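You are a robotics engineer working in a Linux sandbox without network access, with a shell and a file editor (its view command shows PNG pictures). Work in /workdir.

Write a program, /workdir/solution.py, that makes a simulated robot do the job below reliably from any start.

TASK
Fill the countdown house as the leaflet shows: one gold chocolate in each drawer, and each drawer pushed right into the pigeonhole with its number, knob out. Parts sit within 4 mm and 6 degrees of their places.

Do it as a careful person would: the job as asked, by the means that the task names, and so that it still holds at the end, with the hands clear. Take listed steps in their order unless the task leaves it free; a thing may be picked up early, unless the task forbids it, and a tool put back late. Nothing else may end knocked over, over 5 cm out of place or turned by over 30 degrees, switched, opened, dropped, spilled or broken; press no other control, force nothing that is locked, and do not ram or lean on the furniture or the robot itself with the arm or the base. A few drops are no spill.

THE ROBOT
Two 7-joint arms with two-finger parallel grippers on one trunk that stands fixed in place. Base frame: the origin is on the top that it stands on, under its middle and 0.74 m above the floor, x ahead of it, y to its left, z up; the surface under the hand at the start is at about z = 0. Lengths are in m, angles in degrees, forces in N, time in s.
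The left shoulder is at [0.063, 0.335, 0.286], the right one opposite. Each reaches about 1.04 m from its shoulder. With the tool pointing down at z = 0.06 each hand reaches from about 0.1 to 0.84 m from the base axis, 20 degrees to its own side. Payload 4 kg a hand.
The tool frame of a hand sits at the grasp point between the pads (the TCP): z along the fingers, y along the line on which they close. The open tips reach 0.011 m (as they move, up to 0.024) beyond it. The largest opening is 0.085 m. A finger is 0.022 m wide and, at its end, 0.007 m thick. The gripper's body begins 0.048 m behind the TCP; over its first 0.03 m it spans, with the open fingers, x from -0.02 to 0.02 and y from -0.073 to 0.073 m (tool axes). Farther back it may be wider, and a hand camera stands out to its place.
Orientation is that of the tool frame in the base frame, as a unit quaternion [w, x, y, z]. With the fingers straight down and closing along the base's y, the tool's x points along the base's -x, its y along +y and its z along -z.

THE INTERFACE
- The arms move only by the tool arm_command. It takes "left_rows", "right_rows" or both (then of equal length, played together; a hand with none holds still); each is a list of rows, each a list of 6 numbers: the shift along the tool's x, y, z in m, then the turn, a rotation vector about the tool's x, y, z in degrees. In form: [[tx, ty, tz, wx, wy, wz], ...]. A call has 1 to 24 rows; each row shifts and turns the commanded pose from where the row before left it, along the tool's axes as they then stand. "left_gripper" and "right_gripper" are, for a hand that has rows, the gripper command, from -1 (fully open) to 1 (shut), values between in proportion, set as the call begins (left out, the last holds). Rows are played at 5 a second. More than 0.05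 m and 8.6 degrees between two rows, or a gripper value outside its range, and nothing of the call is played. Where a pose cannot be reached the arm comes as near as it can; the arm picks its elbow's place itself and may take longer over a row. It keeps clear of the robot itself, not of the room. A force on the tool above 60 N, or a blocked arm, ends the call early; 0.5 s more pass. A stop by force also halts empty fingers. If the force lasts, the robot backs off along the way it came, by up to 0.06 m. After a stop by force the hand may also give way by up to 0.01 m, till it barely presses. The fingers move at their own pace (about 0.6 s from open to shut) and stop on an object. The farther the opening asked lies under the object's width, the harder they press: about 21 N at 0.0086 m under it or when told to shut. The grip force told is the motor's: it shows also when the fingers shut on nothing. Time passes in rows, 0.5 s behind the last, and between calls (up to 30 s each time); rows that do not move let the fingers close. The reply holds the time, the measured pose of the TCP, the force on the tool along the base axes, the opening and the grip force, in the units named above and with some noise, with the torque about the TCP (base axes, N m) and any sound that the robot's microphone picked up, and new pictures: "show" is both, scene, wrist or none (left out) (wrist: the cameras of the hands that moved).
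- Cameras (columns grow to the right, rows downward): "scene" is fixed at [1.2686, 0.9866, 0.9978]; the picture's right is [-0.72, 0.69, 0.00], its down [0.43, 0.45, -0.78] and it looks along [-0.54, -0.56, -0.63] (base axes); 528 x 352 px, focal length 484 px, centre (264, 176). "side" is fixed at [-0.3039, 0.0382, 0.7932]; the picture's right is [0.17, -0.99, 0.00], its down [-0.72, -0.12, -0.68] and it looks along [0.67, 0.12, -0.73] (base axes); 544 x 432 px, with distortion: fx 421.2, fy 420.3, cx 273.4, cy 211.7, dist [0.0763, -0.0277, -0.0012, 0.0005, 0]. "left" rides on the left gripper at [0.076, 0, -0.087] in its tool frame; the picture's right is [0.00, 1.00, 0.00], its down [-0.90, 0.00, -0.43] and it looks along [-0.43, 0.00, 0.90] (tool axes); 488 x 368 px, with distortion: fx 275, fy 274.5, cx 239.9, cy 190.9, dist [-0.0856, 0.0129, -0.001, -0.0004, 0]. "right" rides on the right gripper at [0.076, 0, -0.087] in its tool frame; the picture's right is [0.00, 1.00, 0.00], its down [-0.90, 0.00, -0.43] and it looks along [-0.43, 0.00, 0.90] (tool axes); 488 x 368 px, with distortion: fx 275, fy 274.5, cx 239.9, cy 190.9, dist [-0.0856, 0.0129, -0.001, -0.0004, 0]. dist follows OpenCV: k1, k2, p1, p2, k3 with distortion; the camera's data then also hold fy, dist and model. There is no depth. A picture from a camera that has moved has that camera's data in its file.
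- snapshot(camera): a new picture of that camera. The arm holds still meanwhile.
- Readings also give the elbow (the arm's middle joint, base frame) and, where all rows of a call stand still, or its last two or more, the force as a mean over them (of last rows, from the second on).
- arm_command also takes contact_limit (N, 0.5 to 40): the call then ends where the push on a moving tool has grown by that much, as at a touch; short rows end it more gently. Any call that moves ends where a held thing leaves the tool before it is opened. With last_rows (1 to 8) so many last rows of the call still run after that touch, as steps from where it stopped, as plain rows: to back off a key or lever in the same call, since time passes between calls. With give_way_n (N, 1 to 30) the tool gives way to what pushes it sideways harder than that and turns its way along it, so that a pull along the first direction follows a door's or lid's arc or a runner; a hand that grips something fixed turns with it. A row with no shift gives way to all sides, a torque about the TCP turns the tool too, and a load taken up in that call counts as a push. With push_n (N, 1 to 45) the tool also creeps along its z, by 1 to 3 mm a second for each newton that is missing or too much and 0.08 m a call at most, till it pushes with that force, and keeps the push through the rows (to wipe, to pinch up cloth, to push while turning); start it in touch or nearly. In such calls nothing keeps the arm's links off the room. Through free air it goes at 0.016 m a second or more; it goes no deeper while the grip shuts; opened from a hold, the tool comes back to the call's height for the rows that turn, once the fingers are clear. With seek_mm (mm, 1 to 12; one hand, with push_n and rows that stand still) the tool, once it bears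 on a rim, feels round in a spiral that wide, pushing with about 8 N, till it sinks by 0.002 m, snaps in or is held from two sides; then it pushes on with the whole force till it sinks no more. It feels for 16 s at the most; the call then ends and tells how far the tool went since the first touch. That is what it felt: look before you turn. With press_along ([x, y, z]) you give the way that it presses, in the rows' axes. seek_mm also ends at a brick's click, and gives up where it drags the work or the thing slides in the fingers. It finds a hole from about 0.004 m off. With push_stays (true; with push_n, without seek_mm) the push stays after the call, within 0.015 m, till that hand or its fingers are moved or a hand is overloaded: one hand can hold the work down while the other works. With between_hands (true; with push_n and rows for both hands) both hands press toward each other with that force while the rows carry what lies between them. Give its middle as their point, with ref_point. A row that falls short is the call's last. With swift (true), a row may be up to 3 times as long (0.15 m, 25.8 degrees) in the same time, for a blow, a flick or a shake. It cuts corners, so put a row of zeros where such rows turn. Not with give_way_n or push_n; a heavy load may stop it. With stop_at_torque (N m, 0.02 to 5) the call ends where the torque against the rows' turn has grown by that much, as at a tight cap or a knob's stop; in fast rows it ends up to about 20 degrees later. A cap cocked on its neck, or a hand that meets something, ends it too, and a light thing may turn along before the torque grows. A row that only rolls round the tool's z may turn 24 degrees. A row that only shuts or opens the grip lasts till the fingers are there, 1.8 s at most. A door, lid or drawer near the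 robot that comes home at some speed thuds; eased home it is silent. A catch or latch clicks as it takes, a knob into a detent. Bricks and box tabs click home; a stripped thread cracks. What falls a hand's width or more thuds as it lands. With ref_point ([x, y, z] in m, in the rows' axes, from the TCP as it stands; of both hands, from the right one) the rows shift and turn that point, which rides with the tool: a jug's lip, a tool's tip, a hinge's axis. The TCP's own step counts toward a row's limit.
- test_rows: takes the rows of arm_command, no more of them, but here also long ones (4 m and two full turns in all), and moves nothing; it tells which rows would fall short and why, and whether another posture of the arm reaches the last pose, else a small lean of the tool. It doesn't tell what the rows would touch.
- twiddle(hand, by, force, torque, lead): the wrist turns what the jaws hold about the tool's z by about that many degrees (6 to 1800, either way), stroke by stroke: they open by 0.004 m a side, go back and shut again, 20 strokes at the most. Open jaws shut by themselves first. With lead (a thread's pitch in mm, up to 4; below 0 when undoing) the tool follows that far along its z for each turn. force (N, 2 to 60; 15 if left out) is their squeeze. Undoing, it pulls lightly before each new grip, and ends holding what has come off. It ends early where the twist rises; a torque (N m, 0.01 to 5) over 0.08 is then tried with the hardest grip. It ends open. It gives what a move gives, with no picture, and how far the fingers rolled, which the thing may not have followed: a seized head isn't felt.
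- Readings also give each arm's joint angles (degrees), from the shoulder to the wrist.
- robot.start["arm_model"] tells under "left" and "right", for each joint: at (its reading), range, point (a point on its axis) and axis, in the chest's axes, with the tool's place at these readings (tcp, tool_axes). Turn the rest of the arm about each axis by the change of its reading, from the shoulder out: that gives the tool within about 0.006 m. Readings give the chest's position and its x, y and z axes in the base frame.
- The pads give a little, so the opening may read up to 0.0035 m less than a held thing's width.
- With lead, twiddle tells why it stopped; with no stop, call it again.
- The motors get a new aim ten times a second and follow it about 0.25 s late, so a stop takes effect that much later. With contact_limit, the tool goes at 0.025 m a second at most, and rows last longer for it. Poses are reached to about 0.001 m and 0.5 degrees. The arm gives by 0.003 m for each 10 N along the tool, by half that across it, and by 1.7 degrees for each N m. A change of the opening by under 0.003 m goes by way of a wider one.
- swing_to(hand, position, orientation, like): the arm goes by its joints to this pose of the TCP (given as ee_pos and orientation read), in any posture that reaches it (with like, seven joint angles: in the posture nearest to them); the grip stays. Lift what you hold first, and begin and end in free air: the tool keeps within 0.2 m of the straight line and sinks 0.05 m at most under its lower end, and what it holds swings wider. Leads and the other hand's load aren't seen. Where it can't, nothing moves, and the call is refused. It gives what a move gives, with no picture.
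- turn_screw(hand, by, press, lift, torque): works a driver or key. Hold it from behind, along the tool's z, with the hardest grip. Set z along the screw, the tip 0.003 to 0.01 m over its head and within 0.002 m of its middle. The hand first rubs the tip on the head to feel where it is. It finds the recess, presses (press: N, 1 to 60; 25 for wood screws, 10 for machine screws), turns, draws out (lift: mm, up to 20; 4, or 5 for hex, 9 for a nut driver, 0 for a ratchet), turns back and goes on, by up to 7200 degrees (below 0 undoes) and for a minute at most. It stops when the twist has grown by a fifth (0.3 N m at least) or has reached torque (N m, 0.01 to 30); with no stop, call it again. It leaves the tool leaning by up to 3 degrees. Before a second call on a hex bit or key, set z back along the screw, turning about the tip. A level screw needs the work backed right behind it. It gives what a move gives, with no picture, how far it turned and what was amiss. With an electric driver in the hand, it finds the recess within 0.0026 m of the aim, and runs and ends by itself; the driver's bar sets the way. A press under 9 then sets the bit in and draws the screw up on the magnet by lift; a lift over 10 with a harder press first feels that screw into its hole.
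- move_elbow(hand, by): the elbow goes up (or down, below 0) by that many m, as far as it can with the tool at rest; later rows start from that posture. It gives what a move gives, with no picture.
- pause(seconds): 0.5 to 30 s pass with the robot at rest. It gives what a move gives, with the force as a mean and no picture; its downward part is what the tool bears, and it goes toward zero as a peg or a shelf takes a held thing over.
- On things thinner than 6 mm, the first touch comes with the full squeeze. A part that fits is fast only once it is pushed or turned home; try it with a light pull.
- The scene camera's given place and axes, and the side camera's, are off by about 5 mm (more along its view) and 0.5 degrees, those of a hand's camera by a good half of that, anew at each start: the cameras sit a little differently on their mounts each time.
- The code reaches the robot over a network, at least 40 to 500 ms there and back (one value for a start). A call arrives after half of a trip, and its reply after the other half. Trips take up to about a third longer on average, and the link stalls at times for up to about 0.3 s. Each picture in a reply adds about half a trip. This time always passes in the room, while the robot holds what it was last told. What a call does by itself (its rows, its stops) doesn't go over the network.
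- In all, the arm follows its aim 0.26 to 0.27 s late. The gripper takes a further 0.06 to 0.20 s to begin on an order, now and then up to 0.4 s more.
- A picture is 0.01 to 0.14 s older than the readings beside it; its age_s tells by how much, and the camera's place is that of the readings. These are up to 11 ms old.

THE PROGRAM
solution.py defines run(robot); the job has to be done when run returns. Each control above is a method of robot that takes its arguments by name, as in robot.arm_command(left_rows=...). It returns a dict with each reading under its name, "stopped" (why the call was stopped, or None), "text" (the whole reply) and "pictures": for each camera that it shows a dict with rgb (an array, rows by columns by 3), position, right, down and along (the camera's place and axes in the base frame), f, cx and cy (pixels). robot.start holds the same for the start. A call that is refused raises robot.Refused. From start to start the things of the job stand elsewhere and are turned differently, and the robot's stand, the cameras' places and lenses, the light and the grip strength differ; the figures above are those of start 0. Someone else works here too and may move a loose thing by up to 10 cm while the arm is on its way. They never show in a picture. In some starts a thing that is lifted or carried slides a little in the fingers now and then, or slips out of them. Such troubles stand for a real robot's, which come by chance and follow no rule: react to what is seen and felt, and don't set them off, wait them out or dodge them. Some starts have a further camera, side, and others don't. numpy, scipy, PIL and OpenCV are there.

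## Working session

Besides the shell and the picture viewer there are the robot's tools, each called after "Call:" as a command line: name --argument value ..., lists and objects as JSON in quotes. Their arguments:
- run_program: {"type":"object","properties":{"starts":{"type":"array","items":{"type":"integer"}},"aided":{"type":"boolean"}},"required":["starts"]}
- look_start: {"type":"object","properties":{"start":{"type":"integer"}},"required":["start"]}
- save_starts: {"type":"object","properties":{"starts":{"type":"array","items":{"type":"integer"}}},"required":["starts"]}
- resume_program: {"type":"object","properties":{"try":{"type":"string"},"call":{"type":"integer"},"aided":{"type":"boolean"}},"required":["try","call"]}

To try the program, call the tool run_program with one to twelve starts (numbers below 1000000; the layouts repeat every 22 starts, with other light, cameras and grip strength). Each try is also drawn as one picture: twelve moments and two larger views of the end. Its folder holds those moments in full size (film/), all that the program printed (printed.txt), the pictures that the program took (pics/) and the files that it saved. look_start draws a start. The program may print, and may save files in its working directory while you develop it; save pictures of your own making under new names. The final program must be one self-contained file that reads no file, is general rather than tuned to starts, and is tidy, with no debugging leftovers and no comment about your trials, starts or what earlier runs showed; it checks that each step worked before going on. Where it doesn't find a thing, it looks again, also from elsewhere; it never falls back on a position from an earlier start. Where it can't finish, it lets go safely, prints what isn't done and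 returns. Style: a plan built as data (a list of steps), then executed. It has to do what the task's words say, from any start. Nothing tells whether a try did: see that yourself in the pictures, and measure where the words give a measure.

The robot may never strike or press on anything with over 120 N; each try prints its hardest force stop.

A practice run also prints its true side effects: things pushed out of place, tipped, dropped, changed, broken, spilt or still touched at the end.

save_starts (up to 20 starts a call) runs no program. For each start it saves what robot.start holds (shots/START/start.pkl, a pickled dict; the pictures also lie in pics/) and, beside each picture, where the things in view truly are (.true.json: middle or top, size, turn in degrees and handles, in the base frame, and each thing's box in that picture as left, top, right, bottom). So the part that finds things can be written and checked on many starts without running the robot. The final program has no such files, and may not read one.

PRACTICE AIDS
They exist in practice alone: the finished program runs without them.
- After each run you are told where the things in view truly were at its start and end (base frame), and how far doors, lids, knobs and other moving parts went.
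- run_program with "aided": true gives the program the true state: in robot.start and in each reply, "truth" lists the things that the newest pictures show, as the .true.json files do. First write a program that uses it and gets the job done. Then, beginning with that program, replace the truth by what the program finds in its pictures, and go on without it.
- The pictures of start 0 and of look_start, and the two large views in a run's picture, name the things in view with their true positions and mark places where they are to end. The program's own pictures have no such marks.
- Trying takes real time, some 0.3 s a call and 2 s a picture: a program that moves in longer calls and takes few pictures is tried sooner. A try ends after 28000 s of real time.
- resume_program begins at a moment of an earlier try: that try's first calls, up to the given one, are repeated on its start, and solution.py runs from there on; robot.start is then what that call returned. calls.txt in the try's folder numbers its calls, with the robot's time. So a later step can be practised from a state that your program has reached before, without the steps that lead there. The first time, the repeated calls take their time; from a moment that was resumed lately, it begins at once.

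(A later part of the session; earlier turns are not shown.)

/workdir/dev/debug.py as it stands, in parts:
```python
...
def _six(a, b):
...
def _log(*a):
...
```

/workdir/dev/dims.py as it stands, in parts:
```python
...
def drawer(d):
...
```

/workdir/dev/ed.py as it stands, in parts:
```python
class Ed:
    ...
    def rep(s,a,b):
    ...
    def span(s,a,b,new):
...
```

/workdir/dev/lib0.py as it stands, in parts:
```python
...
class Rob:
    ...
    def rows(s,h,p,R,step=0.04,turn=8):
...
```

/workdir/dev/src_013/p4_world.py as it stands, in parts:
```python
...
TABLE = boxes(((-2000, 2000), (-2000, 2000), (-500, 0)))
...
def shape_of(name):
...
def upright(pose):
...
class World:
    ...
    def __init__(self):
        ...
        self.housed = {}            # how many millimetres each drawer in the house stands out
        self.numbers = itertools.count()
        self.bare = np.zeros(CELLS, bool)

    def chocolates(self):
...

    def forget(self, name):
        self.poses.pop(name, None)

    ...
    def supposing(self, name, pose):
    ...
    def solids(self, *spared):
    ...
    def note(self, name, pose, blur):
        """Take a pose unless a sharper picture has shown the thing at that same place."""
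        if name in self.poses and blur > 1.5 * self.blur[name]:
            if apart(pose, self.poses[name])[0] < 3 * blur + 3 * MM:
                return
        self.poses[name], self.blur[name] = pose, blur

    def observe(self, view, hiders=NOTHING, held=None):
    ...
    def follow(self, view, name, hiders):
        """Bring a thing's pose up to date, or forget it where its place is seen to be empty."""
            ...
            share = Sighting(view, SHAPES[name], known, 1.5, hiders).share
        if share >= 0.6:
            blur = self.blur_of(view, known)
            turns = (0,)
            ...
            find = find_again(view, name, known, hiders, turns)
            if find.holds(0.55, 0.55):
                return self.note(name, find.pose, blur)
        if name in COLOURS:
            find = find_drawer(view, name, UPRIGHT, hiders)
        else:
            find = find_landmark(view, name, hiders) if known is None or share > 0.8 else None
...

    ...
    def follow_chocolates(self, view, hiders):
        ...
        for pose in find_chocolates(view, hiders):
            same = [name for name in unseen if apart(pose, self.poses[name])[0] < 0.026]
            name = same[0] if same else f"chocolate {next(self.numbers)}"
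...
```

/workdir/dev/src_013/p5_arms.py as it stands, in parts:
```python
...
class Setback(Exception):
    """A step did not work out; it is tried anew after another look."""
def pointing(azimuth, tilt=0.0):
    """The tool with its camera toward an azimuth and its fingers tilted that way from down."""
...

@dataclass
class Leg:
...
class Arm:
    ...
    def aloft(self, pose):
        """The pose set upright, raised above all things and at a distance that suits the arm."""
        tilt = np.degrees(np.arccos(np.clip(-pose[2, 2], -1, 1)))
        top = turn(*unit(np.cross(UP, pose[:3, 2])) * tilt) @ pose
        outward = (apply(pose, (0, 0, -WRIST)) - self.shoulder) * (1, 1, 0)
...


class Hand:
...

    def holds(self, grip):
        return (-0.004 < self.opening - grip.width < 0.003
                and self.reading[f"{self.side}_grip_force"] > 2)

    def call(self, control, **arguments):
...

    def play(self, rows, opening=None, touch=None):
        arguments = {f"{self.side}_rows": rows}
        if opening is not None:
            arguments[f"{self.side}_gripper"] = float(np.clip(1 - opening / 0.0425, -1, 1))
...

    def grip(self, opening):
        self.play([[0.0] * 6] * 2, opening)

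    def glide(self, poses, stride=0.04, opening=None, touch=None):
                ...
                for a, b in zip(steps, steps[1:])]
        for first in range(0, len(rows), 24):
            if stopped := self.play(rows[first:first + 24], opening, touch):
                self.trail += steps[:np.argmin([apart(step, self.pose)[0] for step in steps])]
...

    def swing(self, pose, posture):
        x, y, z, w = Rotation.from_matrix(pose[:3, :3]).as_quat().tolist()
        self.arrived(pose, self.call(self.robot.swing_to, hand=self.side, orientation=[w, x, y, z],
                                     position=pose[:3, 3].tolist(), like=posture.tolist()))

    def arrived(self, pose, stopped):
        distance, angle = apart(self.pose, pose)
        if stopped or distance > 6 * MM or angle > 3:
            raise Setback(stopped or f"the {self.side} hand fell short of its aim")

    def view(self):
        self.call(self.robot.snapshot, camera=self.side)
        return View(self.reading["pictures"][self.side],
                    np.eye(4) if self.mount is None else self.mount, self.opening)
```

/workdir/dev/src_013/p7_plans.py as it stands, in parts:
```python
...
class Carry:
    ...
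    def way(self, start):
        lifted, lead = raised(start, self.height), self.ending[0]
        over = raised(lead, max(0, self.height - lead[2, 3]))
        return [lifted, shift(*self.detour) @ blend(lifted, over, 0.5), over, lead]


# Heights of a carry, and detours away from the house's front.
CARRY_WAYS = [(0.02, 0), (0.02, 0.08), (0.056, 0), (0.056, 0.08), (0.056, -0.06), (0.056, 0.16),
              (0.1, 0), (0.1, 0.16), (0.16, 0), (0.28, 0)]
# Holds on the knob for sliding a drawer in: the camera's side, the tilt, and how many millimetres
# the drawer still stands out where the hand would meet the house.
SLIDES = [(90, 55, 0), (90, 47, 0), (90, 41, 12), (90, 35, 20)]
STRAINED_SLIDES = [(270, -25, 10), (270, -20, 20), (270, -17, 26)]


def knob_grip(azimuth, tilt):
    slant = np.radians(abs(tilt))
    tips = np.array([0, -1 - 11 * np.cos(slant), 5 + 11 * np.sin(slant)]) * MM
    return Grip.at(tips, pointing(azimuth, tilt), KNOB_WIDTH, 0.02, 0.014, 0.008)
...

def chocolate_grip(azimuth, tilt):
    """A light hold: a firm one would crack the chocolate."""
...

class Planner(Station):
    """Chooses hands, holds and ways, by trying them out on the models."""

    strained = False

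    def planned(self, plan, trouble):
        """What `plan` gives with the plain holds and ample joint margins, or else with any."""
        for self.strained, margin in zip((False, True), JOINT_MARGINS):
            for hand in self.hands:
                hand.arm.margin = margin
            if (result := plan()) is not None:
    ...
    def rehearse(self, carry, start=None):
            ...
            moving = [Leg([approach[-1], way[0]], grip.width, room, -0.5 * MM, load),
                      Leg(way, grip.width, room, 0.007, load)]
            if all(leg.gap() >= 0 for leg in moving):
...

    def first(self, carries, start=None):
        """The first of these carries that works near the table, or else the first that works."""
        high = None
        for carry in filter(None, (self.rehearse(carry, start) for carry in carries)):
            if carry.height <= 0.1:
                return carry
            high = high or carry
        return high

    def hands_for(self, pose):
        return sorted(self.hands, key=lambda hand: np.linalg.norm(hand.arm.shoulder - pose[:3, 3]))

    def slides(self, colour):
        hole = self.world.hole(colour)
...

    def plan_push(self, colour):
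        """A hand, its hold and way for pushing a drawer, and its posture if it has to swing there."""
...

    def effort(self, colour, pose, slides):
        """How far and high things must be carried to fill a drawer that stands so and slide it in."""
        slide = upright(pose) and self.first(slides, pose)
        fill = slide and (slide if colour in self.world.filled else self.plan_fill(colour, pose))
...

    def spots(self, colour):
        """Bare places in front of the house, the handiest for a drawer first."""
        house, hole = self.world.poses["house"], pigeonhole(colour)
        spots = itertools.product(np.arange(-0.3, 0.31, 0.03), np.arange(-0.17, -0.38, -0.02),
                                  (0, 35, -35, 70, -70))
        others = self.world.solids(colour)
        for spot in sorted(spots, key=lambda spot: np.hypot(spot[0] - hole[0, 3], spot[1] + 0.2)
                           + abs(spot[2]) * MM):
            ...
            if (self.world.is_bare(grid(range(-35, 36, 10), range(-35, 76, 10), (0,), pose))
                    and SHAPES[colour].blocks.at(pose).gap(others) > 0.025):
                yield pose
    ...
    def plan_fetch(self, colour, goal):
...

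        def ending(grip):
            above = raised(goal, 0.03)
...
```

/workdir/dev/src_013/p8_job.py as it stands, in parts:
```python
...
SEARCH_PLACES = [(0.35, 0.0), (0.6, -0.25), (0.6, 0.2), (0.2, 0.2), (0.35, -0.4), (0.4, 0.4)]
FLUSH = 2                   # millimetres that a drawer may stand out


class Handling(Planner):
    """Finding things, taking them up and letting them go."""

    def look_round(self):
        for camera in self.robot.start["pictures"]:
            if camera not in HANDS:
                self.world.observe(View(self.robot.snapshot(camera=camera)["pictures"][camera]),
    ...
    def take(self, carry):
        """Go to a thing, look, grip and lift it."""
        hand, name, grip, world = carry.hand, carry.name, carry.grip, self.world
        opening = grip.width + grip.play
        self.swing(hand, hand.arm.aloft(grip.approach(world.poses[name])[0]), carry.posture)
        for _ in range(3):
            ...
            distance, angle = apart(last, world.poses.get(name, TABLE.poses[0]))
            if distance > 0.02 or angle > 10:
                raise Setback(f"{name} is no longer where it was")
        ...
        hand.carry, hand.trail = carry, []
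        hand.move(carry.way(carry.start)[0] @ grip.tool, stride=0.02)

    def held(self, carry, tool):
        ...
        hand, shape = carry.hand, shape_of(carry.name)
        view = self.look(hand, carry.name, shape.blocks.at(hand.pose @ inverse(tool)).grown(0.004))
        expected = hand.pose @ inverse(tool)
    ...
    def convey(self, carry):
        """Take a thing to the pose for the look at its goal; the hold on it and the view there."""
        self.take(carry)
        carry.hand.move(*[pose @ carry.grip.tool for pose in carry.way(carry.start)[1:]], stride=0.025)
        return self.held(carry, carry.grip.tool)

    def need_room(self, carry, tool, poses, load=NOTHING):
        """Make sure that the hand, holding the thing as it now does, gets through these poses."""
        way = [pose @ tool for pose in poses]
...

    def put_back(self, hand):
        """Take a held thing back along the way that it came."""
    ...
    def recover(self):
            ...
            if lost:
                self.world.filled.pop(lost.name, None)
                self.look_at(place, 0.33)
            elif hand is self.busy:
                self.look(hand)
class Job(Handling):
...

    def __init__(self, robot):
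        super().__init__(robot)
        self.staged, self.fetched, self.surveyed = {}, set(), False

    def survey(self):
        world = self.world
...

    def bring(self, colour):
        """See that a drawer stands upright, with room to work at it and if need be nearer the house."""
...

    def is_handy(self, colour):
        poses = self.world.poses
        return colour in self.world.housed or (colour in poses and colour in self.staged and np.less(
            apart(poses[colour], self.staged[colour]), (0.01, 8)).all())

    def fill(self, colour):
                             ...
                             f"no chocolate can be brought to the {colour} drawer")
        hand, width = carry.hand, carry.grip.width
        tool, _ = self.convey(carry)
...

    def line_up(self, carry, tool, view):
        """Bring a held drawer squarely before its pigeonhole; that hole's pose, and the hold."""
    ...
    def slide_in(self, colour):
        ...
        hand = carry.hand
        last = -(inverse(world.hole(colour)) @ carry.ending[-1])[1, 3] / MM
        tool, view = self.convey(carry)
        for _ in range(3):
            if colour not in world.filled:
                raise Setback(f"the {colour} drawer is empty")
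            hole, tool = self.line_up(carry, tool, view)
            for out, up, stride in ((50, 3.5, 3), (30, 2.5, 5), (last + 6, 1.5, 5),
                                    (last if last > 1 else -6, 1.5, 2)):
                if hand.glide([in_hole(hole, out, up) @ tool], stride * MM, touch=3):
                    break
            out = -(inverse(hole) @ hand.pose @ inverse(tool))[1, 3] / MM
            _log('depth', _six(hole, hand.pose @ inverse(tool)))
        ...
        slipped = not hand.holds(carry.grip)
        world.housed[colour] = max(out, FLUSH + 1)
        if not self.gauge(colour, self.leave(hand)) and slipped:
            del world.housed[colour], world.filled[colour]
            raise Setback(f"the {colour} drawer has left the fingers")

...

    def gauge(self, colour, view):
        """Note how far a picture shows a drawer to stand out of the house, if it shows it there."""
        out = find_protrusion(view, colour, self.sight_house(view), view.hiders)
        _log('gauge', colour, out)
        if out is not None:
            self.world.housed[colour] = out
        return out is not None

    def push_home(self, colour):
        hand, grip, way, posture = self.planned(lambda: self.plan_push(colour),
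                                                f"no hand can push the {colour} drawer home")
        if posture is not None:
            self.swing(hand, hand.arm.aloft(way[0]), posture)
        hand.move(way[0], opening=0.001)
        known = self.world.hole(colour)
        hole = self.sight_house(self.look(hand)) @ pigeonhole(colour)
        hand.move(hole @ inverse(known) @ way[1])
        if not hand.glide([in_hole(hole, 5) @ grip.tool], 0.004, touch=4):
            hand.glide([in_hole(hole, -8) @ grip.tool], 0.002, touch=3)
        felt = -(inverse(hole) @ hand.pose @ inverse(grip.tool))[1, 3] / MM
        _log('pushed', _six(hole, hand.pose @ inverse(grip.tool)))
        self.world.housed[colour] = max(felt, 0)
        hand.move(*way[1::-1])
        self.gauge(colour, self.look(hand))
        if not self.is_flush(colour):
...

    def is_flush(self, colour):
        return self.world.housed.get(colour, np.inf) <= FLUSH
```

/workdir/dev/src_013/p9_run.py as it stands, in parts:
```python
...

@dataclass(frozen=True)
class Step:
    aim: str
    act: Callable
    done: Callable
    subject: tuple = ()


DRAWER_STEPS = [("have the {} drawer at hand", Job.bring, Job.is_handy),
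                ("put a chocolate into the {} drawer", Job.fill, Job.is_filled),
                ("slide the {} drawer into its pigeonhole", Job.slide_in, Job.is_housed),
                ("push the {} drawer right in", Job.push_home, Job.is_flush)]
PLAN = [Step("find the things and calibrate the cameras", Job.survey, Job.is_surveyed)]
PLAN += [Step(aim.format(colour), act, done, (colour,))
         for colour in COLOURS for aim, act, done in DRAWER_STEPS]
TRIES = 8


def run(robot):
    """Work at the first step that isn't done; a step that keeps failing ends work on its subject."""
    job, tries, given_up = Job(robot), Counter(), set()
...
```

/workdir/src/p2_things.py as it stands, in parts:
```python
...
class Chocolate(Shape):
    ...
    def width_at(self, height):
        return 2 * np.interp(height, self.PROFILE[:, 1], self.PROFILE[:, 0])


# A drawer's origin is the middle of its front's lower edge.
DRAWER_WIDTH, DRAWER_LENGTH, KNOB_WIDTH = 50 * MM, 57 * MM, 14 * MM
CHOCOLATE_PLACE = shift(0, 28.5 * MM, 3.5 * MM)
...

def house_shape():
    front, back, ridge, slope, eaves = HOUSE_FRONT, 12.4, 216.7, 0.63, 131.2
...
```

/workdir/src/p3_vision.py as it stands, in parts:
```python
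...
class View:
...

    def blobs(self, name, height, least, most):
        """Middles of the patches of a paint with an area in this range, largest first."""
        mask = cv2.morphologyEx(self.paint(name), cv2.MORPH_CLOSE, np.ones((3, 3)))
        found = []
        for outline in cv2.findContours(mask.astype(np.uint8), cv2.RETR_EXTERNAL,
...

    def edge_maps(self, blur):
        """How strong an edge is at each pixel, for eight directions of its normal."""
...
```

View /workdir/dev/a.png

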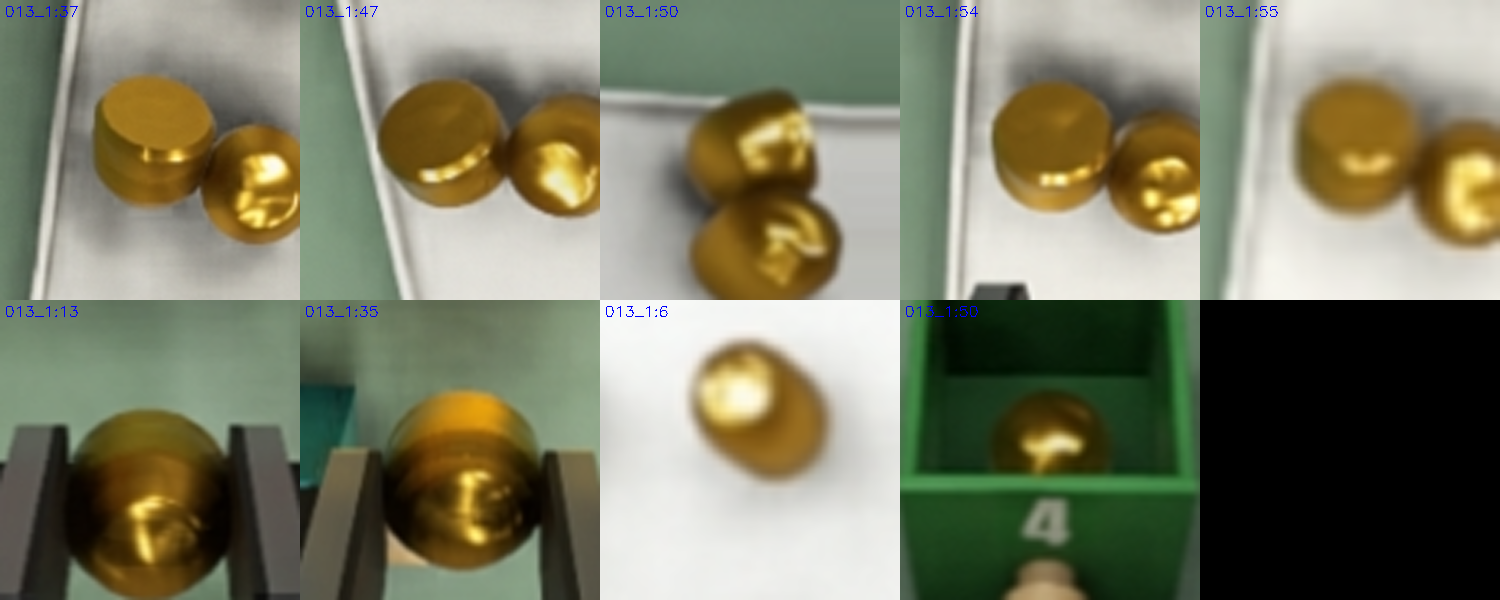

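```bash
cd /workdir/dev; cat > /tmp/e.py <<'E'
from ed import Ed
e=Ed('p3_vision.py')
e.span('        mask = cv2.morphologyEx(self.paint(name), cv2.MORPH_CLOSE, np.ones((3, 3)))\n','    def edge_maps','''        found = [(area, middle) for _, middle, area in self.patches(name, height) if least <= area <= most]
        return [middle for _, middle in sorted(found, key=lambda blob: -blob[0])]

    def discs(self, name, height, least, most):
        """Middles of the round patches of a paint with a radius in this range, even where they touch."""
        mask, found = np.zeros(self.clear.shape, np.uint8), []
        for outline, _, area in self.patches(name, height):
            single = area < np.pi * most ** 2
            cv2.drawContours(mask, [cv2.convexHull(outline) if single else outline], 0, 1, cv2.FILLED)
        depth = cv2.GaussianBlur(cv2.distanceTransform(mask, cv2.DIST_L2, 5), (0, 0), 0.7)
        peaks = np.argwhere((depth > 1.5) & (depth >= cv2.dilate(depth, np.ones((5, 5)))))
        for row, column in sorted(peaks, key=lambda peak: -depth[tuple(peak)]):
            middle = self.at_height((column, row), height)[0]
            if (least <= (depth[row, column] + 0.5) / self.scale(middle) <= most
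                    and all(np.linalg.norm(middle - other) > 2 * least for other in found)):
                found.append(middle)
        return found

''')
e.rep('''    def blobs(self, name''','''    def patches(self, name, height):
        """Outline, middle and area of each patch of a paint, taken to lie at this height."""
        mask = cv2.morphologyEx(self.paint(name), cv2.MORPH_CLOSE, np.ones((3, 3))).astype(np.uint8)
        for outline in cv2.findContours(mask, cv2.RETR_EXTERNAL, cv2.CHAIN_APPROX_SIMPLE)[0]:
            moments = cv2.moments(cv2.convexHull(outline))
            if moments["m00"] >= 12:
                pixel = np.array([moments["m10"], moments["m01"]]) / moments["m00"]
                middle = self.at_height(pixel, height)[0]
                if np.linalg.norm(middle[:2]) < 1.15:
                    yield outline, middle, cv2.contourArea(outline) / self.scale(middle) ** 2

    def blobs(self, name''')

e=Ed('p4_world.py')
e.rep('''    def forget(self''','''    def good_chocolates(self):
        return [name for name in self.chocolates() if upright(self.poses[name])]

    def off_centre(self, colour):
        """The chocolate's offset from the middle of its drawer, in the drawer's axes."""
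        return (self.filled[colour] - CHOCOLATE_PLACE)[:3, 3]

    def forget(self''')
e.rep('''        if share >= 0.6:
            blur''','''        if share >= 0.6 and upright(known):
            blur''')
e.rep('''            if find.holds(0.55, 0.55):
                return self.note(name, find.pose, blur)
        if name in COLOURS:
            find = find_drawer(view, name, UPRIGHT, hiders)
''','''            if find.holds(0.8 if name in self.fallen else 0.55, 0.55):
                return self.note(name, find.pose, blur)
        if name in COLOURS:
            find = find_drawer(view, name, UPRIGHT + TIPPED_DRAWER * (name in self.fallen), hiders)
''')
e.rep('''        self.numbers = ''','''        self.fallen = set()         # the drawers that may lie tipped
        self.numbers = ''')
e.rep('apart(pose, self.poses[name])[0] < 0.026]','apart(pose, self.poses[name])[0] < 0.021]')

e=Ed('p5_arms.py')
e.rep('''        tilt = np.degrees(np.arccos(np.clip(-pose[2, 2], -1, 1)))
        top = turn(*unit(np.cross(UP, pose[:3, 2])) * tilt) @ pose''','''        top = turn(*unit(np.cross(UP, pose[:3, 2])) * tilt_of(-pose[:3, 2])) @ pose''')
e.rep('''    def play(self, rows, opening=None, touch=None):
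        arguments = {f"{self.side}_rows": rows}''','''    def play(self, rows, opening=None, touch=None):
        """Play rows, and two still ones to let the arm settle."""
        arguments = {f"{self.side}_rows": rows + [[0.0] * 6] * 2}''')
e.rep('self.play([[0.0] * 6] * 2, opening)','self.play([], opening)')
e.rep('''        for first in range(0, len(rows), 24):
            if stopped := self.play(rows[first:first + 24], opening, touch):''','''        for first in range(0, len(rows), 22):
            if stopped := self.play(rows[first:first + 22], opening, touch):''')
e.span('    def swing(self, pose, posture):','    def view','''    def swing(self, pose, posture):
        """Swing by the joints; the robot may need more than one go to find a way."""
        x, y, z, w = Rotation.from_matrix(pose[:3, :3]).as_quat().tolist()
        for _ in range(3):
            with suppress(self.robot.Refused):
                self.reading.update(self.robot.swing_to(
                    hand=self.side, position=pose[:3, 3].tolist(), orientation=[w, x, y, z],
                    like=posture.tolist()))
                return self.arrived(pose, self.reading["stopped"])
        raise Setback(f"the {self.side} arm finds no way to swing")

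    def arrived(self, pose, stopped):
        distance, angle = apart(self.pose, pose)
        if stopped or distance > 6 * MM or angle > 3:
            raise Setback(stopped.split(";")[0] if stopped else f"the {self.side} hand fell short")

''')

e=Ed('p7_plans.py')
e.rep('''        over = raised(lead, max(0, self.height - lead[2, 3]))
        return [lifted, shift(*self.detour) @ blend(lifted, over, 0.5), over, lead]
''','''        over = raised(lead, self.height - shape_of(self.name).lowest(lead))
        return [lifted, shift(*self.detour) @ blend(lifted, over, 0.5), over, lead]

    @property
    def kind(self):
        return self.name, self.hand.side, tuple(self.grip.tool.round(1).flat)
''')
e.span('CARRY_WAYS = ','# Holds on the knob','''CARRY_WAYS = [(0.02, 0), (0.02, 0.06), (0.02, -0.05), (0.02, 0.12), (0.056, 0), (0.056, 0.08),
              (0.056, -0.06), (0.056, 0.16), (0.1, 0), (0.1, 0.16), (0.16, 0), (0.28, 0)]
''')
e.rep('''STRAINED_SLIDES = [(270, -25, 10), (270, -20, 20), (270, -17, 26)]
''','''STRAINED_SLIDES = [(270, -25, 10), (270, -20, 20), (270, -17, 26)]
# For righting a tipped thing: how far the hand leans when it grips, and how far it then turns.
RIGHTINGS = [(40, 90), (25, 85), (10, 72), (0, 58)]
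FILL_TILTS = (0, 14, -14, 26, -26)
RELEASE = 15.5 * MM         # how high above a drawer's floor the fingertips let a chocolate go
''')
e.span('def chocolate_grip','class Planner','''def chocolate_grip(attitude, tips=(0, 0, 7 * MM)):
    """A light hold: a firm one would crack the chocolate."""
    return Grip.at(tips, attitude, 0.0227, 0.017, 0.0032, 0.0)


def righting_grip(name, attitude):
    """A hold on a tipped thing, with the tool's attitude given in the thing's frame."""
    if name not in COLOURS:
        return chocolate_grip(attitude, UP * 7 * MM + attitude[:3, 2] * 3 * MM)
    width = DRAWER_WIDTH if abs(attitude[0, 1]) > 0.7 else DRAWER_LENGTH
    return Grip.at(DRAWER.middle - attitude[:3, 2] * 11 * MM, attitude, width, 0.013, 0.009, 0.013)


def descent(goal, grip, high):
    """The way down to a goal, from a pose where the camera sees it past the fingers."""
    back = -unit((goal @ grip.tool)[:3, 0] * (1, 1, 0)) * 0.055
    return [shift(*back) @ raised(goal, high), raised(goal, high), goal]


''')
e.rep('''    strained = False

''','''    def __init__(self, robot):
        super().__init__(robot)
        self.strained, self.failures = False, Counter()

''')
e.span('    def first(self','    def hands_for','''    def first(self, carries, start=None):
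        """The first of these carries that works near the table and hasn't kept failing, or else any."""
        others = []
        for carry in filter(None, (self.rehearse(carry, start) for carry in carries)):
            if carry.height <= 0.1 and self.failures[carry.kind] < 2:
                return carry
            others.append(carry)
        return min(others, key=lambda carry: self.failures[carry.kind], default=None)

''')
e.span('    def plan_push','    def effort','''    def first_touch(self, choices, spared):
        """The first (hand, hold, way) that works, with a posture if the hand has to swing there."""
        for hand, grip, way in choices:
            room = self.room(hand, spared)
            if (apart(hand.pose, way[0])[0] < 0.1
                    and Leg([hand.pose] + way, grip.width, room, -MM).gap() >= 0
                    and hand.arm.follow([hand.pose] + way, hand.posture, room)):
                return hand, grip, way, None
            leg = Leg([hand.arm.aloft(way[0])] + way, grip.width, room, -MM)
            if leg.gap() >= 0 and (posture := self.posture_through(hand, [leg], room)) is not None:
                return hand, grip, way, posture
        return None

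    def plan_push(self, colour):
        hole, out = self.world.hole(colour), self.world.housed[colour]
        places = [in_hole(hole, out + 25, 25), in_hole(hole, out + 10), hole]
        grips = [knob_push(azimuth, tilt) for azimuth, tilt, _ in SLIDES + STRAINED_SLIDES]
        return self.first_touch(
            ((hand, grip, [place @ grip.tool for place in places]) for hand in self.busy_first()
             for grip in sorted(grips, key=lambda grip: apart(hole @ grip.tool, hand.pose)[1])), colour)

    def plan_centring(self, colour):
        """A pinch on the dome of a chocolate in its drawer, square to the way that it has to go."""
        place = self.world.poses[colour] @ CHOCOLATE_PLACE
        x, y, _ = np.abs(self.world.off_centre(colour))
        azimuth, width = (90, 0.0165) if y > max(x, 4 * MM) else (0, 0.0227)
        choices = []
        for tilt, hand in itertools.product(FILL_TILTS, self.busy_first()):
            grips = [Grip.at((0, 0, CHOCOLATE.height_at(width - 0.001) + MM), pointing(azimuth + side, tilt),
                             width, 0, 0.004, 0) for side in (0, 180)]
            choices += [(hand, grip, [pose @ grip.tool for pose in descent(place, grip, 0.042)])
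                        for grip in sorted(grips, key=lambda grip: apart(place @ grip.tool, hand.pose)[1])]
        return self.first_touch(choices, colour)

    def plan_fill(self, colour, drawer):
        world, ways = self.world, []
        place = shift(*(drawer @ CHOCOLATE_PLACE)[:3, 3])
        with world.supposing(colour, drawer):
            for hand, tilt, side in itertools.product(self.hands, FILL_TILTS, (0, 180)):
                grip = chocolate_grip(pointing(yaw_of(drawer) + side, tilt))
                ending = descent(raised(place, RELEASE - 7 * MM), grip, 0.04)
                if self.serves(hand, ending[-1], grip, self.room(hand)):
                    ways.append((hand, tilt, yaw_of(drawer) + side, ending))

            def cost(choice):
                name, spin, (hand, tilt, _, _) = choice
                return (abs(tilt) / 4 + abs(spin) / 40 + 8 * apart(world.poses[name], drawer)[0]
                        + 2 * (hand is not self.busy))

            choices = itertools.product(world.good_chocolates(), (0, 40, -40, 80, -80, 120, -120), ways)
            return self.first(Carry(hand, name, chocolate_grip(pointing(azimuth - spin, tilt)),
                                    [pose @ turn(z=spin) for pose in ending])
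                              for name, spin, (hand, tilt, azimuth, ending) in sorted(choices, key=cost))

''')
e.rep('''    def slides(self''','''    def busy_first(self):
        return sorted(self.hands, key=lambda hand: hand is not self.busy)

    def slides(self''')
e.rep('slide = upright(pose) and self.first(slides, pose)','slide = self.first(slides, pose)')
e.rep('''    def spots(self, colour):
        """Bare places in front of the house, the handiest for a drawer first."""
        house, hole = self.world.poses["house"], pigeonhole(colour)''','''    def spots(self, name):
        """Bare places in front of the house, the handiest for a drawer first."""
        house, hole = self.world.poses["house"], pigeonhole(name) if name in COLOURS else np.eye(4)''')
e.rep('''        others = self.world.solids(colour)
        for spot''','''        others = self.world.solids(name)
        for spot''')
e.rep('SHAPES[colour].blocks.at(pose).gap(others)','DRAWER.blocks.at(pose).gap(others)')
e.span('        def ending(grip):',None,'''        return self.first(Carry(hand, colour, grip, descent(goal, grip, 0.056))
                          for grip in sorted(drawer_grips(), key=cost)
                          for hand in self.hands_for(start))

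    def plan_righting(self, name):
        """A carry that turns a tipped thing upright, or so far that it falls the rest of the way."""
        shape, start = shape_of(name), self.world.poses[name]
        middle, up = apply(start, shape.middle), start[:3, 2]
        axis = unit(np.cross(up, UP)) if up[2] > -0.95 else start[:3, 0]
        azimuth = np.degrees(np.arctan2(axis[1], axis[0]))
        spots = {tuple(apply(pose, DRAWER.middle)[:2].round(1)): apply(pose, DRAWER.middle) * (1, 1, 0)
                 for pose in self.spots(name)}
        places = [np.r_[middle[:2], shape.lowest(start)]]
        places += sorted(spots.values(), key=lambda place: np.linalg.norm(place - middle))[:6]

        def carries():
            for (lean, angle), place, yaw, side, hand in itertools.product(
                    RIGHTINGS, places, (0, 50, -50, 100, -100), (90, -90), self.hands_for(start)):
                attitude = inverse(start) @ turn(*-axis * lean) @ pointing(azimuth + side)
                grip = righting_grip(name, shift(*-attitude[:3, 3]) @ attitude)
                goal = spun(spun(start, shape.middle, angle, axis), shape.middle, yaw)
                goal = shape.resting(shift(*place - middle) @ goal, place[2])
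                lowest = fingers(grip.width).at(goal @ grip.tool).corners()[..., 2].min()
                goal = raised(goal, max(0, place[2] + 2 * MM - lowest))
                yield Carry(hand, name, grip, [raised(goal, 0.02), goal])

        return self.first(carries())
''')
e=Ed('p2_things.py')
e.rep('''        return 2 * np.interp(height, self.PROFILE[:, 1], self.PROFILE[:, 0])
''','''        return 2 * np.interp(height, self.PROFILE[:, 1], self.PROFILE[:, 0])

    def height_at(self, width):
        return np.interp(width / 2, *self.PROFILE[:0:-1].T)
''')

e=Ed('p8_job.py')
e.rep('''FLUSH = 2                   # millimetres that a drawer may stand out
''','''FLUSH = 2                   # millimetres that a drawer may stand out
ROUGHLY = 5                 # millimetres by which a picture may misjudge that
CENTRED = 2.8 * MM          # how far a chocolate may lie from the middle of its drawer
''')
e.rep('''    """Finding things, taking them up and letting them go."""

''','''    """Finding things, taking them up and letting them go."""

    attempt = None          # the carry that the present step has begun

''')
e.rep('''        """Go to a thing, look, grip and lift it."""
        hand, name, grip, world = carry.hand, carry.name, carry.grip, self.world
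        opening = grip.width + grip.play
''','''        """Go to a thing, look, grip it and carry it to the pose for the look at its goal."""
        hand, name, grip, world = carry.hand, carry.name, carry.grip, self.world
        self.attempt, opening = carry, grip.width + grip.play
''')
e.rep('if distance > 0.02 or angle > 10:','if distance > 0.02 or angle > (10 if name in COLOURS else 25):')
e.rep('''        hand.move(carry.way(carry.start)[0] @ grip.tool, stride=0.02)
''','''        hand.move(*[pose @ grip.tool for pose in carry.way(carry.start)], stride=0.025)

    def reach_out(self, hand, grip, way, posture):
        """Bring an empty hand to the first pose of a way, and look."""
        if posture is not None:
            self.swing(hand, hand.arm.aloft(way[0]), posture)
        hand.move(way[0], opening=max(grip.width, MM))
        return self.look(hand)

    def look_past(self, carry, tool):
        """Look with a thing in the hand, and make sure that it still is there."""
        hand = carry.hand
        load = shape_of(carry.name).blocks.at(hand.pose @ inverse(tool)).grown(0.007)
        view = self.look(hand, carry.name, load)
        if not hand.holds(carry.grip):
            raise Setback(f"{carry.name} has left the fingers")
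        return view
''')
e.span('        view = self.look(hand, carry.name, shape.blocks','    def need_room','''        view = self.look_past(carry, tool)
        expected = hand.pose @ inverse(tool)
        if Sighting(view, shape, expected, 1.5).share < 0.25:
            return tool, view
        find = find_held(view, shape, expected, hand.pose)
        _log('held', _six(expected, find.pose), find.support, find.share, find.paint)
        distance, angle = apart(find.pose @ carry.grip.tool, hand.pose)
        if find.support < 0.6 or distance > 9 * MM or angle > 12:
            raise Setback(f"{carry.name} has slid in the fingers")
        return inverse(find.pose) @ hand.pose, view

''')
e.rep('''    def put_back(self''','''    def set_down(self, carry):
        """Take a thing to another place on the table."""
        hand, tool, goal = carry.hand, carry.grip.tool, carry.ending[-1]
        self.take(carry)
        self.look_past(carry, tool)
        self.need_room(carry, tool, carry.ending, shape_of(carry.name).blocks.at(inverse(tool)).grown(0.005))
        hand.move(*[pose @ tool for pose in carry.ending[:-1] + [raised(goal, 0.01)]], stride=0.02)
        hand.glide([raised(goal, -0.002) @ tool], 0.002, touch=2)
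        if carry.name in COLOURS and upright(goal):
            self.world.note(carry.name, DRAWER.resting(on_table(*goal[:2, 3], yaw_of(goal))), 2 * MM)
        self.leave(hand)

    def put_back(self''')
e.rep('''        for hand in self.hands:
            if hand.carry and hand.holds''','''        if self.attempt:
            self.failures[self.attempt.kind] += 1
        for hand in self.hands:
            if hand.carry and hand.holds''')
e.rep('''                self.world.filled.pop(lost.name, None)
''','''                self.world.filled.pop(lost.name, None)
                self.world.fallen.add(lost.name)
''')
e.span('    def bring(self','    def is_handy','''    def stand_up(self, name):
        carry = self.planned(lambda: self.plan_righting(name), f"no hand can set {name} upright")
        self.world.filled.pop(name, None)
        self.set_down(carry)
        self.look_at(carry.ending[-1][:3, 3], 0.24)

    def find_drawer(self, colour):
        if colour not in self.world.poses:
            self.world.fallen.add(colour)
        self.locate(colour)
        if not upright(self.world.poses[colour]):
            self.stand_up(colour)

    def has_drawer(self, colour):
        poses, blur = self.world.poses, self.world.blur
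        return colour in self.world.housed or (
            colour in poses and upright(poses[colour]) and blur[colour] <= 3 * MM)

    def find_chocolate(self, colour):
        world = self.world
        if not world.chocolates():
            self.look_at(world.poses[colour][:3, 3], 0.28)
            self.seek("a chocolate", lambda: colour in world.filled or world.chocolates())
        if not self.has_chocolate(colour):
            self.stand_up(min(world.chocolates(), key=lambda name: sum(
                count for kind, count in self.failures.items() if kind[0] == name)))

    def has_chocolate(self, colour):
        return colour in self.world.filled or bool(self.world.good_chocolates())

    def bring(self, colour):
        """See that a drawer stands with room to work at it, and if need be nearer the house."""
        carry = self.planned(lambda: self.plan_staging(colour, colour in self.fetched),
                             f"the {colour} drawer can't be fetched")
        if carry:
            self.set_down(carry)
            self.fetched.add(colour)
        else:
            self.staged[colour] = self.world.poses[colour]

''')
e.span('        hand, width = carry.hand','    def line_up','''        hand, grip = carry.hand, carry.grip
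        self.take(carry)
        tool, _ = self.held(carry, grip.tool)
        tool = raised(tool, (grip.tool - tool)[2, 3])
        if not self.is_handy(colour) or colour in world.filled:
            raise Setback(f"the {colour} drawer isn't as it was")
        lead, above, low = [world.poses[colour] @ inverse(drawer) @ pose for pose in carry.ending]
        self.need_room(carry, tool, [above, low])
        hand.move(above @ tool)
        hand.move(raised(above, -0.005) @ tool)
        hand.glide([low @ tool], 0.004, touch=2)
        _log('release', _six(world.poses[colour] @ CHOCOLATE_PLACE, hand.pose @ inverse(tool)))
        if hand.holds(grip) and apart(hand.pose, low @ tool)[0] > 0.01:
            raise Setback(f"the fingers met the rim of the {colour} drawer")
        hand.carry = None
        hand.grip(grip.width + 0.004)
        hand.grip(grip.width)
        hand.move(raised(above, 0.005) @ tool, lead @ tool, stride=0.015)
        self.look(hand)
        _log('filled', world.filled.get(colour, np.eye(4))[:3, 3] * 1000)
        if colour not in world.filled:
            raise Setback(f"no chocolate is seen in the {colour} drawer")

    def is_filled(self, colour):
        return colour in self.world.filled

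    def centre(self, colour):
        """Pinch the chocolate by its dome and draw it to the middle of its drawer."""
        world = self.world
        hand, grip, way, posture = self.planned(lambda: self.plan_centring(colour),
                                                f"no hand can reach into the {colour} drawer")
        self.reach_out(hand, grip, way, posture)
        if not self.is_handy(colour) or not self.is_filled(colour) or self.is_centred(colour):
            return
        place = world.poses[colour] @ CHOCOLATE_PLACE
        sideways = unit(grip.tool[:3, 0] * (1, 1, 0))
        half = shift(*sideways * (world.off_centre(colour) @ sideways) / 2)
        hand.move(raised(place @ half @ grip.tool, 0.042))
        hand.move(raised(place @ half @ grip.tool, 0.03))
        if hand.glide([place @ half @ grip.tool], 0.003, touch=1.5):
            hand.move(raised(hand.pose, 0.5 * MM))
        height = apply(inverse(place) @ hand.pose, (0, 0, fingertip(grip.width)))[2]
        _log('pinch', height * 1000, world.off_centre(colour) * 1000)
        if height < 0.023:
            hand.grip(CHOCOLATE.width_at(height) - grip.squeeze)
            drawn = place @ inverse(half) @ inverse(half) @ inverse(place) @ hand.pose
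            hand.glide([raised(hand.pose, MM), raised(drawn, MM), drawn], 0.003, touch=3)
            hand.grip(grip.width)
        hand.move(raised(hand.pose, 0.042), way[0], stride=0.015)
        self.look(hand)
        _log('centred', world.filled.get(colour, np.eye(4))[:3, 3] * 1000)

    def is_centred(self, colour):
        return colour in self.world.filled and np.linalg.norm(self.world.off_centre(colour)) <= CENTRED

''')
e.rep('''        tool, view = self.convey(carry)
        for _ in range(3):
            if colour not in world.filled:
                raise Setback(f"the {colour} drawer is empty")
''','''        self.take(carry)
        tool, view = self.held(carry, carry.grip.tool)
        for _ in range(3):
            if colour not in world.filled:
                raise Setback(f"the {colour} drawer is empty")
''')
e.rep('''                if hand.glide([in_hole(hole, out, up) @ tool], stride * MM, touch=3):
''','''                if stopped := hand.glide([in_hole(hole, out, up) @ tool], stride * MM, touch=3):
''')
e.rep('''        world.housed[colour] = max(out, FLUSH + 1)
        if not self.gauge(colour, self.leave(hand)) and slipped:
            del world.housed[colour], world.filled[colour]
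''','''        world.housed[colour] = out if stopped and not slipped else max(out, FLUSH + 1)
        if not self.gauge(colour, self.leave(hand)) and slipped:
            del world.housed[colour], world.filled[colour]
''')
e.span('    def gauge(self','    def is_flush','''    def gauge(self, colour, view):
        """Whether a picture shows a drawer in the house; it overrules a depth that was felt wrongly."""
        out = find_protrusion(view, colour, self.sight_house(view), view.hiders)
        _log('gauge', colour, out)
        if out is not None and abs(out - max(self.world.housed[colour], 0)) > ROUGHLY:
            self.world.housed[colour] = out
        return out is not None

    def push_home(self, colour):
        hand, grip, way, posture = self.planned(lambda: self.plan_push(colour),
                                                f"no hand can push the {colour} drawer home")
        known = self.world.hole(colour)
        hole = self.sight_house(self.reach_out(hand, grip, way, posture)) @ pigeonhole(colour)
        hand.move(hole @ inverse(known) @ way[1])
        if not hand.glide([in_hole(hole, 5) @ grip.tool], 0.004, touch=4):
            hand.glide([in_hole(hole, -8) @ grip.tool], 0.002, touch=3)
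        _log('pushed', _six(hole, hand.pose @ inverse(grip.tool)))
        self.world.housed[colour] = max(protrusion(hole, hand.pose @ inverse(grip.tool)), 0)
        hand.move(*way[1::-1])
        self.gauge(colour, self.look(hand))
        if not self.is_flush(colour):
            raise Setback(f"the {colour} drawer still stands out")

''')
e.rep('last = -(inverse(world.hole(colour)) @ carry.ending[-1])[1, 3] / MM','last = protrusion(world.hole(colour), carry.ending[-1])')
e.rep('out = -(inverse(hole) @ hand.pose @ inverse(tool))[1, 3] / MM','out = protrusion(hole, hand.pose @ inverse(tool))')
e=Ed('p2_things.py')
e.rep('''def house_shape''','''def protrusion(hole, drawer):
    return -(inverse(hole) @ drawer)[1, 3] / MM


def house_shape''')

e=Ed('p9_run.py')
e.span('@dataclass','PLAN = ','''@dataclass(frozen=True)
class Step:
    aim: str
    act: Callable
    done: Callable
    tries: int = 8
    vital: bool = True      # whether the later steps for its subject depend on it
    subject: tuple = ()


DRAWER_STEPS = [
    Step("find the {} drawer and have it upright", Job.find_drawer, Job.has_drawer),
    Step("find an upright chocolate for the {} drawer", Job.find_chocolate, Job.has_chocolate),
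    Step("have the {} drawer at hand", Job.bring, Job.is_handy, tries=14),
    Step("put a chocolate into the {} drawer", Job.fill, Job.is_filled),
    Step("have the chocolate in the middle of the {} drawer", Job.centre, Job.is_centred, vital=False),
    Step("slide the {} drawer into its pigeonhole", Job.slide_in, Job.is_housed),
    Step("push the {} drawer right in", Job.push_home, Job.is_flush),
]
''')
e.span('PLAN += ',None,'''PLAN += [replace(step, aim=step.aim.format(colour), subject=(colour,))
         for colour in COLOURS for step in DRAWER_STEPS]


def run(robot):
    """Work at the first step that isn't done, as long as it has tries left."""
    job, tries = Job(robot), Counter()

    def open_steps():
        return [step for step in PLAN if not step.done(job, *step.subject)]

    def next_step():
        blocked = set()
        for step in open_steps():
            if tries[step] < step.tries and not blocked & {(), step.subject}:
                return step
            if step.vital:
                blocked.add(step.subject)
        return None

    for step in iter(next_step, None):
        tries[step] += 1
        job.attempt = None
        try:
            _log('STEP', step.aim)
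            step.act(job, *step.subject)
        except Setback as setback:
            print(f"Setback in the step to {step.aim}: {setback}")
            _log('SETBACK', setback)
            with suppress(Setback):
                job.recover()
    for hand in job.hands:
        with suppress(Setback):
            job.park(hand)
    for step in open_steps():
        print(f"Not done: {step.aim}")
''')
E
PYTHONPATH=. python /tmp/e.py && ./mk.sh dev/debug.py; cat t8.py
```

```text
exec(open('/workdir/dev/core.py').read())
class R: pass
def setup(s):
    r=R();r.start=pickle.load(open(f'../shots/{s}/start.pkl','rb'));j=Job(r);w=j.world;T=truth(s)
    v=View(r.start['pictures']['scene']);w.observe(v);off=shift(*np.mean([(tpose(T[c+' little drawer'])-w.poses[c])[:3,3] for c in COLOURS if c in w.poses],0));w.poses['leaflet']=off@w.poses['leaflet']
    ch=[off@w.poses.pop(n) for n in w.chocolates()]
    if len(ch)<8:
        C=np.array([t['centre'] for t in T['choc']]);ch=[shift(*c[:2],.004) for c in list(C)+[C[6]+C[3]-C[2]]]
    for n,t in T.items():
        if n!='choc': w.note(n.split()[0].replace('countdown','house'),tpose(t),0)
    for i,P in enumerate(ch): w.note(f'chocolate {i}',P,0)
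    cells=np.argwhere(np.ones(CELLS));P=np.c_[cells*CELL+CORNER,np.zeros(len(cells))];C=np.array([c[:3,3] for c in ch])
    v.pose=off@v.pose
    hid=(w.solids()+j.robot_blocks()).grown(.008).hide(P,v.eye);tab=v.read(cv2.morphologyEx(v.paint('table'),cv2.MORPH_CLOSE,np.ones((5,5))),v.project(P))>0
    ty=min((90,135,180),key=lambda a:abs(wrap(a-yaw_of(w.poses['leaflet']))));n=turn(z=ty)[:3,1]
    D=np.array([w.poses[c][:3,3] for c in COLOURS])
    w.bare.flat[:]=(np.linalg.norm(P[:,None]-C,axis=2).min(1)>.045)&np.where(hid,P@n>(D@n).min()-.04,tab)
    return j
if __name__=='__main__':
  for s in map(int,sys.argv[1:]):
    j=setup(s);w=j.world;out=f'{s}:'
    for c in COLOURS:
      t=time.process_time();out+=' | '
      try:
        for _ in range(5):
            k=j.planned(lambda:j.plan_staging(c,_>0),'NOFETCH')
            if not k: break
            j.busy=k.hand;w.poses[c]=k.ending[-1];out+='F%s%.0f/%.0f/%.0f%s '%(k.hand.side[0],k.grip.width*1000,k.grip.cost,k.height*100,'!'*j.strained)
        k=j.planned(lambda:j.plan_fill(c,w.poses[c]),'NOFILL');j.busy=k.hand;w.forget(k.name);out+='C%s%.0f/%.0f%s '%(k.hand.side[0],np.degrees(np.arccos(-k.grip.tool[2,2])),k.height*100,'!'*j.strained)
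        k=j.planned(lambda:j.first(j.slides(c)),'NOSLIDE');j.busy=k.hand;w.forget(c);w.housed[c]=max(3,-(inverse(w.hole(c))@k.ending[-1])[1,3]*1000);out+='S%s%.0f/%.0f%s '%(k.hand.side[0],np.degrees(np.arccos(-k.grip.tool[2,2])),k.height*100,'!'*j.strained)
        h,g,_,_=j.planned(lambda:j.plan_push(c),'NOPUSH');out+='P%s%.0f%s '%(h.side[0],np.degrees(np.arccos(-g.tool[2,2])),'!'*j.strained);w.housed[c]=0
      except Setback as e: out+=str(e);w.forget(c)
      out+='%.0fs'%(time.process_time()-t)
    print(out,flush=True)
```

```bash
cd /workdir/dev; cat > /tmp/e.py <<'E'
from ed import Ed
e=Ed('p7_plans.py')
e.rep('Leg(way, grip.width, room, 0.007, load)]','Leg(way, grip.width, room + TABLE, 0.007, load)]')
e.rep('RELEASE = 15.5 * MM ','RELEASE = 13.5 * MM ')
e.rep('''                ending = descent(raised(place, RELEASE - 7 * MM), grip, 0.04)
''','''                goal = next(goal for goal in (raised(place, RELEASE + up * MM) for up in range(-7, 40))
                            if fingers(grip.width).at(goal @ grip.tool).gap(walls) > 0.8 * MM)
                ending = descent(goal, grip, 0.054 - goal[2, 3])
''')
e.rep('''        place = shift(*(drawer @ CHOCOLATE_PLACE)[:3, 3])
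''','''        place, walls = shift(*(drawer @ CHOCOLATE_PLACE)[:3, 3]), DRAWER.blocks.at(drawer)
''')
e.rep('CHOCOLATE.height_at(width - 0.001) + MM','CHOCOLATE.height_at(width) + 0.8 * MM')
e=Ed('p4_world.py')
e.rep('''            if apart(pose, self.poses[name])[0] < 3 * blur + 3 * MM:
                return
        self.poses[name], self.blur[name] = pose, blur
''','''            if np.linalg.norm(apply(pose - self.poses[name], shape_of(name).middle)) < 3 * blur + 3 * MM:
                return
        self.poses[name], self.blur[name] = pose, blur
        if upright(pose) and blur < 0.7 * MM:
            self.fallen.discard(name)
''')
e=Ed('p5_arms.py')
e.rep('''    def holds(self, grip):
        return (-0.004 < self.opening - grip.width < 0.003
                and self.reading[f"{self.side}_grip_force"] > 2)
''','''    @property
    def squeeze(self):
        return self.reading[f"{self.side}_grip_force"]

    def holds(self, grip):
        return -0.004 < self.opening - grip.width < 0.003 and self.squeeze > 2
''')
e=Ed('p8_job.py')
e.rep('''        poses, blur = self.world.poses, self.world.blur
        return colour in self.world.housed or (
            colour in poses and upright(poses[colour]) and blur[colour] <= 3 * MM)
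''','''        poses = self.world.poses
        return colour in self.world.housed or (colour in poses and upright(poses[colour]))
''')
e.rep('''    def set_down(self''','''    def leave_inside(self, hand, grip, lead):
        """Let go within a drawer: open up to its walls, narrow the fingers to get out, and look."""
        hand.carry = None
        for _ in range(4):
            hand.grip(grip.width + 0.004)
            hand.move(raised(hand.pose, 0.002))
            hand.grip(grip.width)
            if hand.squeeze < 0.5:
                break
        hand.move(raised(hand.pose, 0.045), lead, stride=0.015)
        self.look(hand)

    def set_down(self''')
e.span('''        hand.carry = None
        hand.grip(grip.width + 0.004)
        hand.grip(grip.width)''',"        _log('filled'",'''        self.leave_inside(hand, grip, lead @ tool)
''')
e.span("            hand.grip(grip.width)\n        hand.move(raised(hand.pose, 0.042)","        _log('centred'",'''        self.leave_inside(hand, grip, way[0])
''')
E
PYTHONPATH=. python /tmp/e.py && ./mk.sh dev/debug.py; cat e7.py | head -20; sed -i "s/k=j.planned(lambda:j.plan_staging(c,_>0)/k=j.planned(lambda:j.plan_staging(c,_>0)/" t8.py; export OMP_NUM_THREADS=1; (python t8.py 0 1 2 3 4 5 6 7 8 9 10 > /tmp/a.txt 2>&1 &  python t8.py 11 12 13 14 15 16 17 18 19 20 21 > /tmp/b.txt 2>&1; wait); cat /tmp/a.txt /tmp/b.txt
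```

```text
def run(robot):
    job = Job(robot); hand = job.hands[1]
    def tp(t): return on_table(*t['centre'][:2], t['yaw']) @ shift(y=-.0195)
    T = robot.start['truth']
    C = [np.array(t['centre']) for t in T if 'choc' in t['name']]
    D = {t['name'].split()[0]: tp(t) for t in T if 'drawer' in t['name']}
    first = True
    for c, (n, depth, op, side) in zip(C, (('yellow', 0, 27, 0), ('teal', 0, 30, 0), ('orange', 0, 27, 90), ('blue', 8, 27, 0), ('purple', 0, 34, 0))):
        az = wrap(yaw_of(D[n]) + side); az = az if abs(az) < 100 else wrap(az + 180)
        g = Grip.at((0, 0, 3 * MM), pointing(az, 0), 0.024, 0.016, 4.5 * MM)
        P = shift(*c[:2], 0.004) @ g.tool
        if first:
            top = hand.arm.aloft(P); job.swing(hand, top, next(hand.arm.postures(top))); first = False
        hand.glide([raised(P, 0.06)], opening=0.04)
        hand.glide([P], 0.02)
        hand.grip(0.024 - 4.5 * MM)
        Q = shift(*(D[n] @ CHOCOLATE_PLACE)[:3, 3]) @ g.tool
        hand.glide([raised(P, 0.06), raised(Q, 0.06), raised(Q, 0.04)], 0.03)
        hand.glide([raised(Q, 0.036)])
Still running in the background as job /tmp/bash_jobs.1000/5ad88a2cbe50 (pid 4412).
```

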